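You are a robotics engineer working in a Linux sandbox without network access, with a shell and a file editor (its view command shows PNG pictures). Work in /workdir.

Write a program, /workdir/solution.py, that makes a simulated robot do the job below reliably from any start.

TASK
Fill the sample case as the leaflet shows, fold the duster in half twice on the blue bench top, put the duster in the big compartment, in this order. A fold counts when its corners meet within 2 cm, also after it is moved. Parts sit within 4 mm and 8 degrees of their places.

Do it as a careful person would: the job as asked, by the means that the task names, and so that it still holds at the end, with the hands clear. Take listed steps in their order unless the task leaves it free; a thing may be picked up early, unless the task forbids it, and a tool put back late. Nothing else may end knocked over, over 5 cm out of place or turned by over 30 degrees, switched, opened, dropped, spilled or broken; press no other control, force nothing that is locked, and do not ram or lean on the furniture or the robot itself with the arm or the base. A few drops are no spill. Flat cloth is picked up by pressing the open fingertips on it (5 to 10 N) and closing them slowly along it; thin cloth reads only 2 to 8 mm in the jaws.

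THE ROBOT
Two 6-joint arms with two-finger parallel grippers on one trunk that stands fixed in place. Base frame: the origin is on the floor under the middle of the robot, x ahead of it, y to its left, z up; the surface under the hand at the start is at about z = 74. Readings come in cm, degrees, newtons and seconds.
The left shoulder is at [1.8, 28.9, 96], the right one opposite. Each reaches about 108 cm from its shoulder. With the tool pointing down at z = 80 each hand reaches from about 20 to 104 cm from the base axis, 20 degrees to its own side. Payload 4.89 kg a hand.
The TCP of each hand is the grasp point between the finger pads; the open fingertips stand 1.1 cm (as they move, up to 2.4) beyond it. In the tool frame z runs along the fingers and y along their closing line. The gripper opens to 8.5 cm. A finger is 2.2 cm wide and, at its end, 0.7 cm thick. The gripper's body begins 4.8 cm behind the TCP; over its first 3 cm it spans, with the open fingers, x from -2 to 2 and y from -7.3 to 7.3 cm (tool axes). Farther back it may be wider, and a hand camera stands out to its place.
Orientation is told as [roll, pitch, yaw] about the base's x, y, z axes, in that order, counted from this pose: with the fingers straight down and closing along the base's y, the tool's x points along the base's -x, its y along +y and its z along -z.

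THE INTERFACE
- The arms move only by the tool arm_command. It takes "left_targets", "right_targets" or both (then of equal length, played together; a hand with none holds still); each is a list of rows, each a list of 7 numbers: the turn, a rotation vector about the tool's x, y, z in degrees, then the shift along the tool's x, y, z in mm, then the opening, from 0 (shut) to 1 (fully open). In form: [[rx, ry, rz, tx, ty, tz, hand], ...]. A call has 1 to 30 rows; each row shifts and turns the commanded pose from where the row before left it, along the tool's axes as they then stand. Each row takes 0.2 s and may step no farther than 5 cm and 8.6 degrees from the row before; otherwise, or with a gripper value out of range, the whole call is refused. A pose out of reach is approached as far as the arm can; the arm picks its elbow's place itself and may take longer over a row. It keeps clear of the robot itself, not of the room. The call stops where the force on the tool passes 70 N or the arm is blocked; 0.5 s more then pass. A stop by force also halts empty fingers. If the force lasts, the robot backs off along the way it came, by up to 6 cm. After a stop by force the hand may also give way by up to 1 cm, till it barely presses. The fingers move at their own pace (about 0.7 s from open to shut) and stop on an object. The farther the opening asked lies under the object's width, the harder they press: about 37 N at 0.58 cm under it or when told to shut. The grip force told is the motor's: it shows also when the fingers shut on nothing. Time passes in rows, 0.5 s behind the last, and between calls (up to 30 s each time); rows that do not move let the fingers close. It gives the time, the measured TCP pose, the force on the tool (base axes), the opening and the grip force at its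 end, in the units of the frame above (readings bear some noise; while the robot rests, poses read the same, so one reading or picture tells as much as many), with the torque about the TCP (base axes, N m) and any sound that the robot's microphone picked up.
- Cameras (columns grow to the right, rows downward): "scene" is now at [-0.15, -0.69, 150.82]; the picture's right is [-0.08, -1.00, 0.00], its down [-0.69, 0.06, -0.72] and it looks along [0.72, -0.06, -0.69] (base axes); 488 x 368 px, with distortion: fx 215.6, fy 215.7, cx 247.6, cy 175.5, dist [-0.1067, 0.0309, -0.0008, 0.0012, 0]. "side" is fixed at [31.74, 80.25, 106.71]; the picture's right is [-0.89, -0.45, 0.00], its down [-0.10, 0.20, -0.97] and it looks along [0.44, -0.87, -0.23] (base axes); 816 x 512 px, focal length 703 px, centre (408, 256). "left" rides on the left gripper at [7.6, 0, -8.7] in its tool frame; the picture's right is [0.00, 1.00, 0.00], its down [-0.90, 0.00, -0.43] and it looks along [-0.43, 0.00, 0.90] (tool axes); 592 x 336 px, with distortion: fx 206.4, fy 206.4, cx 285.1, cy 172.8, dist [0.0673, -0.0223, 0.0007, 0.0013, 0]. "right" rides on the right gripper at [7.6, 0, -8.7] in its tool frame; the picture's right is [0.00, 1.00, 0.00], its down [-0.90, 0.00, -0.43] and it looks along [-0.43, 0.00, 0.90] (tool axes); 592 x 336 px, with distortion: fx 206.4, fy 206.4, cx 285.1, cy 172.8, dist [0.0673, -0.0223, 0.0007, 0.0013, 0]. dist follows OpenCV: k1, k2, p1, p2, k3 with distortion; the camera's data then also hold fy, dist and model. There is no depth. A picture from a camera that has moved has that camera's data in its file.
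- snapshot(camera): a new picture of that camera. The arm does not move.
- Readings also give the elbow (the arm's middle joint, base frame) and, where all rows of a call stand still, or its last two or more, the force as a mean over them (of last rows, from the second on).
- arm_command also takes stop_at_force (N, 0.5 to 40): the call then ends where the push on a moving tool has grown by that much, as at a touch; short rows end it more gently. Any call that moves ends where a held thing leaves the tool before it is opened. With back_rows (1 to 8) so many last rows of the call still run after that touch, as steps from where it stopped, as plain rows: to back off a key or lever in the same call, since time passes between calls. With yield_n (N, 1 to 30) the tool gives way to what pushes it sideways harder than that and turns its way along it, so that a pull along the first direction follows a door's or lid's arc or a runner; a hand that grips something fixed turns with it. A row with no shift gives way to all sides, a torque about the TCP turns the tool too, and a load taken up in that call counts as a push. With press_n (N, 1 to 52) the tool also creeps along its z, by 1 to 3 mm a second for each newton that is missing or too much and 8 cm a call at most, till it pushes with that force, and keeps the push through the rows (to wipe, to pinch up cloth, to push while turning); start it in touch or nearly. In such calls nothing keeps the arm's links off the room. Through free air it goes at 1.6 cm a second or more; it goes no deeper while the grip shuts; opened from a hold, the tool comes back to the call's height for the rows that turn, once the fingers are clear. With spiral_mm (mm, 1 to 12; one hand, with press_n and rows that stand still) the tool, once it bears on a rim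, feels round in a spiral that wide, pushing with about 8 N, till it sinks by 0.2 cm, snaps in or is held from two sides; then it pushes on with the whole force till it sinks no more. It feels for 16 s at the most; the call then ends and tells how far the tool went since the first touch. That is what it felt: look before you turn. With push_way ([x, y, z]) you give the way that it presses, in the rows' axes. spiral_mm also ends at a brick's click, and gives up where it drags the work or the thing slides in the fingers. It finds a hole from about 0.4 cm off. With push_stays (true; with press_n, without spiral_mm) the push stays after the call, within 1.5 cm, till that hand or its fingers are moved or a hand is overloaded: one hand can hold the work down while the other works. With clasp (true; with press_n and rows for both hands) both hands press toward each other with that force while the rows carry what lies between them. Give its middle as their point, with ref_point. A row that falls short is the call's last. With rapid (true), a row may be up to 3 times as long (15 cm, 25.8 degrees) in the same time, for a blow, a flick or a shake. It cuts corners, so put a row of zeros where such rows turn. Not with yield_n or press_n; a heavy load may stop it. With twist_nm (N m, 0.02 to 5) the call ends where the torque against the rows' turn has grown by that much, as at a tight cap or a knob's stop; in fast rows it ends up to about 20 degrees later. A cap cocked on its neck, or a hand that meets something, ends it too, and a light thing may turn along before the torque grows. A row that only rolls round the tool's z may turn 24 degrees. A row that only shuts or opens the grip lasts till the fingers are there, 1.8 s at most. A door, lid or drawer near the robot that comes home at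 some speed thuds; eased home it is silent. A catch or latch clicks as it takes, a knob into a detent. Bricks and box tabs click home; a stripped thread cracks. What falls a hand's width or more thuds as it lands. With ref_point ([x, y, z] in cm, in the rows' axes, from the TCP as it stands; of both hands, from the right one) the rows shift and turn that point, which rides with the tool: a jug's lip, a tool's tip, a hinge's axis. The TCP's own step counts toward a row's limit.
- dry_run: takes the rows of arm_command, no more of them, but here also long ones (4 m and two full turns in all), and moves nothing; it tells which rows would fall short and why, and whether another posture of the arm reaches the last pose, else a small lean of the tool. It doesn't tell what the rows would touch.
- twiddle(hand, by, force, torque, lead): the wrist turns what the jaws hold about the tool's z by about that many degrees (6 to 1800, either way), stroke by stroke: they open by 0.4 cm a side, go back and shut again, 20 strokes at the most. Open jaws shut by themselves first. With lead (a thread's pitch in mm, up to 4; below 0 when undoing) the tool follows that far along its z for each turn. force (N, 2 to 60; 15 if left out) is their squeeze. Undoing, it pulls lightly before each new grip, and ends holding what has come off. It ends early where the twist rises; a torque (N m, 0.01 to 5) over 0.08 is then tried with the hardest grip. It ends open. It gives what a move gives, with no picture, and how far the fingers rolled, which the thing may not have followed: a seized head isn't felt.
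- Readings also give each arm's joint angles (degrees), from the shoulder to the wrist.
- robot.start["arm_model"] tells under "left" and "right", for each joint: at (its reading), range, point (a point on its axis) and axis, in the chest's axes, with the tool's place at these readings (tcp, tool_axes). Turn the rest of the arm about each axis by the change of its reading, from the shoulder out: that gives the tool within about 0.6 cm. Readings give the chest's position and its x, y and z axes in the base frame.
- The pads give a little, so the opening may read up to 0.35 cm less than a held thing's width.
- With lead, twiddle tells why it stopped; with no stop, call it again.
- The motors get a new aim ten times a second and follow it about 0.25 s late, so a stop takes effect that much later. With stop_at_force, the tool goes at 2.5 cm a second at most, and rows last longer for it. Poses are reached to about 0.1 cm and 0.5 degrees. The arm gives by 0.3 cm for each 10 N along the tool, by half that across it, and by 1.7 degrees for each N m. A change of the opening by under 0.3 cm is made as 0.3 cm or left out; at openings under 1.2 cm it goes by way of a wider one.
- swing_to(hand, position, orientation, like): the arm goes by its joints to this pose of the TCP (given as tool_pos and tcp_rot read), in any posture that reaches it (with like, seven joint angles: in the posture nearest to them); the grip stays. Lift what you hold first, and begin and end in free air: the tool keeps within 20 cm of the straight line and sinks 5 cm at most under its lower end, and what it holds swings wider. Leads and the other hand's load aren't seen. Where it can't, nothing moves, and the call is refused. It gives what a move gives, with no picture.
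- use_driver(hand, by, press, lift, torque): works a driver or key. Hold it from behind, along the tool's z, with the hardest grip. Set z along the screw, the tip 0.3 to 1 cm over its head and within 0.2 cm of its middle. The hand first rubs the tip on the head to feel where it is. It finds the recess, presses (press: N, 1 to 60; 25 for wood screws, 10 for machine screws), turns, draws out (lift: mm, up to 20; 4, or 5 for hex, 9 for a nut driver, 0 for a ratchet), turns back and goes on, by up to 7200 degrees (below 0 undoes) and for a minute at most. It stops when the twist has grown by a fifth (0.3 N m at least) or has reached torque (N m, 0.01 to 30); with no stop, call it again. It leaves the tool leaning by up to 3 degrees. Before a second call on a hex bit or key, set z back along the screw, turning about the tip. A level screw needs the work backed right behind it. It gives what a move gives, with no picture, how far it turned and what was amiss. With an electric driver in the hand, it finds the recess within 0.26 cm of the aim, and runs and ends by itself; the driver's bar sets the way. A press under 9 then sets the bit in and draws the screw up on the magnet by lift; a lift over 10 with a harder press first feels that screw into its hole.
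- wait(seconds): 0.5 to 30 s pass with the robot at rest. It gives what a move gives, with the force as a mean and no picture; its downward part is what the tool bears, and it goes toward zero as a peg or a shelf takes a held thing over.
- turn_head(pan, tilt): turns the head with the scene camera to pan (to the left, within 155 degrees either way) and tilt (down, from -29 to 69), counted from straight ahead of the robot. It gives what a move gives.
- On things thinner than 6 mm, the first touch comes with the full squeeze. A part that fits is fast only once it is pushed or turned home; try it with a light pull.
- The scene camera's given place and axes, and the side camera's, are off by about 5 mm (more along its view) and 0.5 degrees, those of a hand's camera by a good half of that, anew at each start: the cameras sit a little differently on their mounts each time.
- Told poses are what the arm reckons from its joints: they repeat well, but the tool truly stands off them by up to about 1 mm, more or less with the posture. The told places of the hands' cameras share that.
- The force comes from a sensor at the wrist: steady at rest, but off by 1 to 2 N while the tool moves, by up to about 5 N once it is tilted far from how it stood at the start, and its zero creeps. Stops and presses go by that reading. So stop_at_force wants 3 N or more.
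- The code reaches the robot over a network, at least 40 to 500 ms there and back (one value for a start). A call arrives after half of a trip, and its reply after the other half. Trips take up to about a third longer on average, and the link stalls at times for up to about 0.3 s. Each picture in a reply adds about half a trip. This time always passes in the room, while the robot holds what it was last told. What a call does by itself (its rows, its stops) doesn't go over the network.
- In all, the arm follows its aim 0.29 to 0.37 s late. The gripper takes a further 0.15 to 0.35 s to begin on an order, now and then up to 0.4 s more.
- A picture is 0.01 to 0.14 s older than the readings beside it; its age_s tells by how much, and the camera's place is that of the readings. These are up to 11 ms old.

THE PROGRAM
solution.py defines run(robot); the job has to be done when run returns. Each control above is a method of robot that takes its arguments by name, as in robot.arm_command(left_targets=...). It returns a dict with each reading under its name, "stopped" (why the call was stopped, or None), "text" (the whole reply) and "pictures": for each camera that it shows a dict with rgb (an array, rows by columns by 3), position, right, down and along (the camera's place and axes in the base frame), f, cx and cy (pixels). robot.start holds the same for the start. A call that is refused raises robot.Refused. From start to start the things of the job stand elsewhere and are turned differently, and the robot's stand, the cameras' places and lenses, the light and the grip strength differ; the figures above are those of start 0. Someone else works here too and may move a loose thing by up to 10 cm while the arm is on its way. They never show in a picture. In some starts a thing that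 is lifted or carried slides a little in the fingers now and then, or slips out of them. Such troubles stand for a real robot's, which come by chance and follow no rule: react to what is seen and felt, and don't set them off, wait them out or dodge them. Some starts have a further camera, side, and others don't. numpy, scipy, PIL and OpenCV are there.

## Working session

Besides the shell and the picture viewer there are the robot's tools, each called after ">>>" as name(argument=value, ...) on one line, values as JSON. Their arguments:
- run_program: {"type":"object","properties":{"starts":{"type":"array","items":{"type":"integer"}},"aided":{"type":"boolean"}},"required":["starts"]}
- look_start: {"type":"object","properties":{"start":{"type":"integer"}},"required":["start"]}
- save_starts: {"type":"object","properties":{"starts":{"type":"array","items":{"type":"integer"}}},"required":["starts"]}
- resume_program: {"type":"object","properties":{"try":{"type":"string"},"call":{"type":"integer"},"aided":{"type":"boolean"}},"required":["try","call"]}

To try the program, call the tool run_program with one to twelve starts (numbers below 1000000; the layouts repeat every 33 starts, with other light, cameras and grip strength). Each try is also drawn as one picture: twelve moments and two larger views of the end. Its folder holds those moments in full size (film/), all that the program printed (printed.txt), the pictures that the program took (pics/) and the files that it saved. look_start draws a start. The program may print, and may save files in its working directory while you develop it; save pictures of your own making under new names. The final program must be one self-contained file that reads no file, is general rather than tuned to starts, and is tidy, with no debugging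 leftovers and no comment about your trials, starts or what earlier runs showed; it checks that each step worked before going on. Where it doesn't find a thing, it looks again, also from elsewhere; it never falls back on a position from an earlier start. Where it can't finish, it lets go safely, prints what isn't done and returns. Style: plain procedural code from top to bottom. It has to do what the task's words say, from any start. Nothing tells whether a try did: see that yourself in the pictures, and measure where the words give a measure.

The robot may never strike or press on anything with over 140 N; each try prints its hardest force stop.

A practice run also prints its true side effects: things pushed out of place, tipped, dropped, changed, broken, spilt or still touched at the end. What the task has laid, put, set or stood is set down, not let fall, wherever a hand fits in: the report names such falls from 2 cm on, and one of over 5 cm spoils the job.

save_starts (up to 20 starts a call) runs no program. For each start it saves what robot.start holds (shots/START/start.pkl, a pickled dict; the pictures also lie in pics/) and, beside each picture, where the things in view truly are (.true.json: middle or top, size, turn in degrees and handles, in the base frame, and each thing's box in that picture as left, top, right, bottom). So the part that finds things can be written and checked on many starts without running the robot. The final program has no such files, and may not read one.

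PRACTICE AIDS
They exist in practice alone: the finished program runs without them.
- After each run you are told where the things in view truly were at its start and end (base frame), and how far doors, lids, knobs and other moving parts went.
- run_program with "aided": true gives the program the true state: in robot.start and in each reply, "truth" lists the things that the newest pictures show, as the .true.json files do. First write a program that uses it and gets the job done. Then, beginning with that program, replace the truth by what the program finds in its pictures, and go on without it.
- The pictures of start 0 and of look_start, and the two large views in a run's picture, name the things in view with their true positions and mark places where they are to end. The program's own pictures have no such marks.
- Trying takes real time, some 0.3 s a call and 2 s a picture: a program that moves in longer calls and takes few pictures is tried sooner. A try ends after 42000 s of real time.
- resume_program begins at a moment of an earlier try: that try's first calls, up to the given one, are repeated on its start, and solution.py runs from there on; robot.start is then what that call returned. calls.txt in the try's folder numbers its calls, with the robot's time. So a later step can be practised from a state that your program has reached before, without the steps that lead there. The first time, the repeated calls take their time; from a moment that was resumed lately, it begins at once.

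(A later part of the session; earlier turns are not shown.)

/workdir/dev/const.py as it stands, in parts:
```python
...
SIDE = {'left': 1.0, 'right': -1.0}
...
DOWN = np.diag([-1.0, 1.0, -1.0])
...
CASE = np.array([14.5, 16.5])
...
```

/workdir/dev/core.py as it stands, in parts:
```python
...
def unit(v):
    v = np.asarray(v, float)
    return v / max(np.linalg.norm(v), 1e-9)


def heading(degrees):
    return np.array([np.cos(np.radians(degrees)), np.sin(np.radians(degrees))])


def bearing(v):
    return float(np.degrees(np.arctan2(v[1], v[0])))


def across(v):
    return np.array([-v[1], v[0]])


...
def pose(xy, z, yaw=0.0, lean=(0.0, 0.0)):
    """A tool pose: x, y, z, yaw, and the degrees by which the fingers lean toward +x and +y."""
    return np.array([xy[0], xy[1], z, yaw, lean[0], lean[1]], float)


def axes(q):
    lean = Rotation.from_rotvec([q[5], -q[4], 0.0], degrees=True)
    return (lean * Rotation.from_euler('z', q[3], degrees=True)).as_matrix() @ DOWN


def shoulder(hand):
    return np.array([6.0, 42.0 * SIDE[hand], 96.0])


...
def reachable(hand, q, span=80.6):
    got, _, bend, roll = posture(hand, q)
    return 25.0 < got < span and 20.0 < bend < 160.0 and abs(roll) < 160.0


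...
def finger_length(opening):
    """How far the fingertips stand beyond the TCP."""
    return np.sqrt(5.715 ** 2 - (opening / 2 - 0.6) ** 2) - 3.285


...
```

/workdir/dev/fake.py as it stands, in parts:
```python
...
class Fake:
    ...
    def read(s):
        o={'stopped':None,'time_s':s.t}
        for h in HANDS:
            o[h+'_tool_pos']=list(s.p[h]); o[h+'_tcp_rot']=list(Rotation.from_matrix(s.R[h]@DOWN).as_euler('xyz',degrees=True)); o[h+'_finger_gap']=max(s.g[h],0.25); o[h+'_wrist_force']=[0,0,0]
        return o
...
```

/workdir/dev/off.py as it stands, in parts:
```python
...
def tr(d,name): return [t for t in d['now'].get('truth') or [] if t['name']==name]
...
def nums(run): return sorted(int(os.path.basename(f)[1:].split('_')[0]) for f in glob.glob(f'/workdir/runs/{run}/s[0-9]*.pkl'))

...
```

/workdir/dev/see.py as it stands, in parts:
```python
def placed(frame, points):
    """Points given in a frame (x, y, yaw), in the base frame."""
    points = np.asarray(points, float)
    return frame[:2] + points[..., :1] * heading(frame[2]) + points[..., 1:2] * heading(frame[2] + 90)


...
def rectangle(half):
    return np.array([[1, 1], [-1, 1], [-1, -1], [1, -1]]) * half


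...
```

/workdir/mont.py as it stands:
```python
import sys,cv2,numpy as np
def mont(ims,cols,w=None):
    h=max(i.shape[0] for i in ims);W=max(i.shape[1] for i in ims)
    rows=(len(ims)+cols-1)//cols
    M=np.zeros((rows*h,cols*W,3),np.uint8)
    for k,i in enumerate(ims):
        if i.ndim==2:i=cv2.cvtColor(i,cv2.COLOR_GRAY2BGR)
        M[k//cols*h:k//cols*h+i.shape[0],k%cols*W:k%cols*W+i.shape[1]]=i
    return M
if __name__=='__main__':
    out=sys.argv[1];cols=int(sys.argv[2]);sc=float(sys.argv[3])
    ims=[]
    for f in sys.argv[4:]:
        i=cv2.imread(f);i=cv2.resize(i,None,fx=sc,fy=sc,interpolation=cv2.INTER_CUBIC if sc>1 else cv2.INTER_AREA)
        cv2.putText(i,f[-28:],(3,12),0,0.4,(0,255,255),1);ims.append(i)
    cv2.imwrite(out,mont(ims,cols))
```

```bash
cd /workdir; cp dev/core.py dev/core_v1.py; cp dev/cloth.py dev/cloth_v1.py; cp dev/clsee.py dev/clsee_v1.py; cat > tmp/k.py <<'E'
exec(open('/workdir/dev/off.py').read())
def pose_of(position, R):
    lean = unit(R[:2, 2]) * np.degrees(np.arccos(np.clip(-R[2, 2], -1, 1)))
    upright = axes(pose((0, 0), 0, 0, lean)) @ DOWN
    return pose(position, position[2], bearing(-(upright.T @ R)[:, 0]), lean)
def clamp(hand, tips, camera, slant, swing, turn=0.0):
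    R = Rotation.from_euler('zyz', [-SIDE[hand] * slant, swing, turn], degrees=True).as_matrix() @ axes(pose((0, 0), 0, -90 * SIDE[hand] * camera, (90, 0)))
    return pose_of(tips - finger_length(0) * R[:, 2], R)
def wrist1(hand,q):
    R = axes(q)
    wrist = q[:3] - 24.2 * R[:, 2] - shoulder(hand)
    offset = -13.4 * SIDE[hand]
    plane = bearing(wrist) - np.degrees(np.arcsin(np.clip(offset / np.hypot(*wrist[:2]), -1, 1)))
    normal = np.append(across(heading(plane)), 0.0)
    link = unit(np.cross(R[:, 2], normal))
    v=wrist - 10.0 * link - offset * normal; span=np.linalg.norm(v)
    dirn=np.degrees(np.arctan2(v[:2]@heading(plane),v[2]))
    fore=dirn+np.degrees(np.arccos(np.clip((span**2+39.2**2-42.5**2)/(2*span*39.2),-1,1)))
    return fore+np.degrees(np.arctan2(link[2],link[:2]@heading(plane)))
if __name__=='__main__':
  print(wrist1('left',pose((54.68,12.4),104.4)))
  for F in (58,63):
    print('F',F,'min swing; columns slant',list(range(-45,76,15)))
    for y in range(-40,56,8):
        out=[]
        for slant in range(-45,76,15):
            ok=[s for s in range(0,60,2) if (lambda q:reachable('left',q,80) and wrist1('left',q)<269)(clamp('left',np.array([F-0.5,y,74.15]),1,slant,s))]
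            out.append('%3d'%ok[0] if ok else '  -')
        print('%4d'%y,*out)
E
python3 tmp/k.py
```

```text
103.67991126550103
F 58 min swing; columns slant [-45, -30, -15, 0, 15, 30, 45, 60, 75]
 -40   -   -   -  28  14   0   0   0   0
 -32   -   -  18   8   0   0   0   0   0
 -24   -  24  16   0   0   0   0   0   0
 -16  22  24  10   0   0   0   0   0   0
  -8  26  24   0   0   0   0   0   0   0
   0  28  22   0   0   2  10  10   6   -
   8  30  16   0   4  14  18  16  10   -
  16  30   0   4  14  22  22  18  38   -
  24  26   4  14  22  26  24  12  44   -
  32   2  12  22  28  28  18  28   -   0
  40  10  20  28  30  24  18  44  22   0
  48  18  26  30  26  14  24   -   0   0
F 63 min swing; columns slant [-45, -30, -15, 0, 15, 30, 45, 60, 75]
 -40   -   -   -   -  20   6   0   0   6
 -32   -   -  22  12   0   0   0   0   0
 -24   -  24  10   0   0   0   0   0   0
 -16  24  24   0   0   0   0   0   0   0
  -8  28  22   0   0   0   0   0   0   0
   0  30  20   0   0   0   2   2   0   -
   8  30  10   0   0   8  10   8   2   -
  16  28   0   0   8  14  16  10  34   -
  24  22   0   8  16  20  16   8  44   -
  32   0   6  16  22  20  14  26  50  30
  40   4  14  22  22  18   8  30   -   0
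  48  10  18  22  20  12  22  52  14   0
```

```bash
cd /workdir; cat > tmp/oh.py <<'E'
exec(open('/workdir/dev/off.py').read())
import json
for r in sorted(glob.glob('runs/010_*')):
    r=os.path.basename(r)
    for n in nums(r):
        d=pickle.load(open(glob.glob(f'runs/{r}/s{n:03d}_*.pkl')[0],'rb'))
        t=tr(d,'duster'); b=tr(d,'blue bench top')
        if t and b:
            F=b[0]['top'][0]-36
            c=[(round(F-p[0],1),p[1],round(p[2]-74.1,1)) for p in t[0]['own_corners'] if p[0]<F and p[2]<75]
            if c: print(r,n,F,c)
M=[]
for s in range(33):
    T=json.load(open(f'shots/{s}/pics/000_scene.true.json')); T=T if isinstance(T,list) else [v for v in T.values() if isinstance(v,list)][0]
    c=[t for t in T if t['name']=='sample case' and t['centre'][0]>60][0]; b=[t for t in T if t['name']=='blue bench top'][0]
    P=placed(np.array(c['centre'][:2]+[c['yaw']]),rectangle(CASE)); L,R=P[:,1].max(),-P[:,1].min()
    F=b['top'][0]-36
    M.append((s,F,round(L),round(R),round(P[:,0].min()-F),'L' if L<R+4 else 'R', b['top'][1]))
print(M)
E
python3 tmp/oh.py
```

```text
010_start10 32 63.0 [(0.5, 28.0, 0.0)]
010_start10 40 63.0 [(0.9, 51.5, -1.0)]
010_start10 129 63.0 [(2.5, 46.5, -0.1)]
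010_start16 38 58.0 [(0.9, 30.2, -0.4)]
010_start16 66 58.0 [(0.9, 14.2, -4.8)]
010_start17 109 63.0 [(3.5, 44.3, -14.5)]
010_start18 38 58.0 [(2.3, 40.7, -4.4), (1.7, 47.0, 0.5)]
010_start18 47 58.0 [(1.9, 41.0, -4.8)]
010_start18 54 58.0 [(1.5, 40.6, -4.8)]
010_start18 61 58.0 [(1.8, 40.8, -5.3), (3.3, 48.9, 0.0)]
010_start18 69 58.0 [(4.8, 37.7, -1.7), (0.6, 21.6, -1.1)]
010_start18 78 58.0 [(4.5, 38.0, -3.0), (0.2, 22.3, -1.1)]
010_start18 154 58.0 [(0.1, 51.1, 0.1)]
010_start2 50 63.0 [(5.3, 43.8, -11.7), (1.2, 46.0, -18.5), (4.9, 45.5, -5.0)]
010_start2 109 63.0 [(4.0, 46.4, -3.5), (2.0, 32.7, -2.1)]
010_start2 138 63.0 [(0.3, 33.9, -4.8), (4.8, 45.9, -1.7), (2.4, 36.9, -1.2)]
010_start2 168 63.0 [(0.5, 51.7, -6.3), (2.5, 52.0, -24.2), (1.7, 41.0, -20.6)]
010_start20 84 58.0 [(1.5, 0.4, 0.3)]
010_start20 113 58.0 [(1.7, 4.4, -1.6)]
010_start25 50 63.0 [(2.0, 44.6, 0.2)]
010_start25 55 63.0 [(2.3, 44.5, 0.1)]
010_start6 40 58.0 [(1.8, 54.2, -0.3)]
010_start6 45 58.0 [(1.7, 54.5, -2.5)]
010_start7 40 58.0 [(4.0, 49.0, 0.6), (0.7, 24.6, 0.2)]
010_start7 98 58.0 [(0.2, 30.3, -11.6), (1.3, 48.7, -20.4)]
010_start7 107 58.0 [(15.0, 47.1, -74.0), (3.8, 43.9, -73.8), (3.4, 55.6, -71.8)]
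010_start8 40 58.0 [(1.5, 47.9, -0.7), (4.7, 48.7, -3.3)]
010_start8 45 58.0 [(2.0, 47.9, -1.2), (4.5, 49.1, -4.1)]
010_start8 53 58.0 [(0.2, 51.0, 0.0)]
010_start8 58 58.0 [(0.2, 51.0, 0.0)]
010_start8 79 58.0 [(1.1, 47.0, -0.2)]
010_start8 84 58.0 [(1.1, 47.0, -0.2)]
010_start8 92 58.0 [(1.3, 46.5, -0.3)]
010_start8 100 58.0 [(0.8, 46.2, 0.3), (1.3, 49.8, -0.3)]
010_start8 105 58.0 [(1.3, 49.8, -0.3)]
010_start9 40 58.0 [(0.1, 58.6, 0.0), (0.8, 34.3, 0.1)]
010_start9 69 58.0 [(5.0, 50.0, -11.6)]
[(0, 58.0, 21, 19, 5, 'L', 10.0), (1, 58.0, 21, 14, 4, 'R', 10.0), (2, 63.0, 8, 23, 7, 'L', 0.0), (3, 58.0, 28, 3, 8, 'R', 20.0), (4, 58.0, 18, 15, 4, 'L', 10.0), (5, 58.0, 19, 13, 3, 'R', 10.0), (6, 58.0, 17, 16, 3, 'L', 10.0), (7, 58.0, 10, 28, 2, 'L', 0.0), (8, 58.0, 16, 21, 5, 'L', 5.0), (9, 58.0, 15, 14, 7, 'L', 5.0), (10, 63.0, 10, 21, 6, 'L', 0.0), (11, 58.0, 20, 9, 2, 'R', 15.0), (12, 58.0, 21, 14, 7, 'R', 10.0), (13, 58.0, 20, 10, 8, 'R', 10.0), (14, 58.0, 31, -1, 5, 'R', 20.0), (15, 58.0, 20, 15, 6, 'R', 10.0), (16, 58.0, -6, 37, 7, 'L', -10.0), (17, 63.0, 15, 16, 2, 'L', 10.0), (18, 58.0, 8, 23, 6, 'L', 5.0), (19, 58.0, 19, 11, 5, 'R', 10.0), (20, 58.0, -14, 44, 6, 'L', -20.0), (21, 58.0, 25, 9, 2, 'R', 15.0), (22, 58.0, 26, 10, 3, 'R', 15.0), (23, 58.0, 40, -6, 9, 'R', 30.0), (24, 63.0, 20, 13, 6, 'R', 10.0), (25, 63.0, 13, 23, 2, 'L', 5.0), (26, 63.0, 23, 7, 2, 'R', 15.0), (27, 63.0, 27, 5, 3, 'R', 20.0), (28, 58.0, 25, 5, 6, 'R', 20.0), (29, 58.0, 18, 12, 4, 'R', 10.0), (30, 58.0, 19, 15, 4, 'L', 10.0), (31, 58.0, 31, 9, 4, 'R', 20.0), (32, 58.0, 20, 12, 7, 'R', 10.0)]
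```

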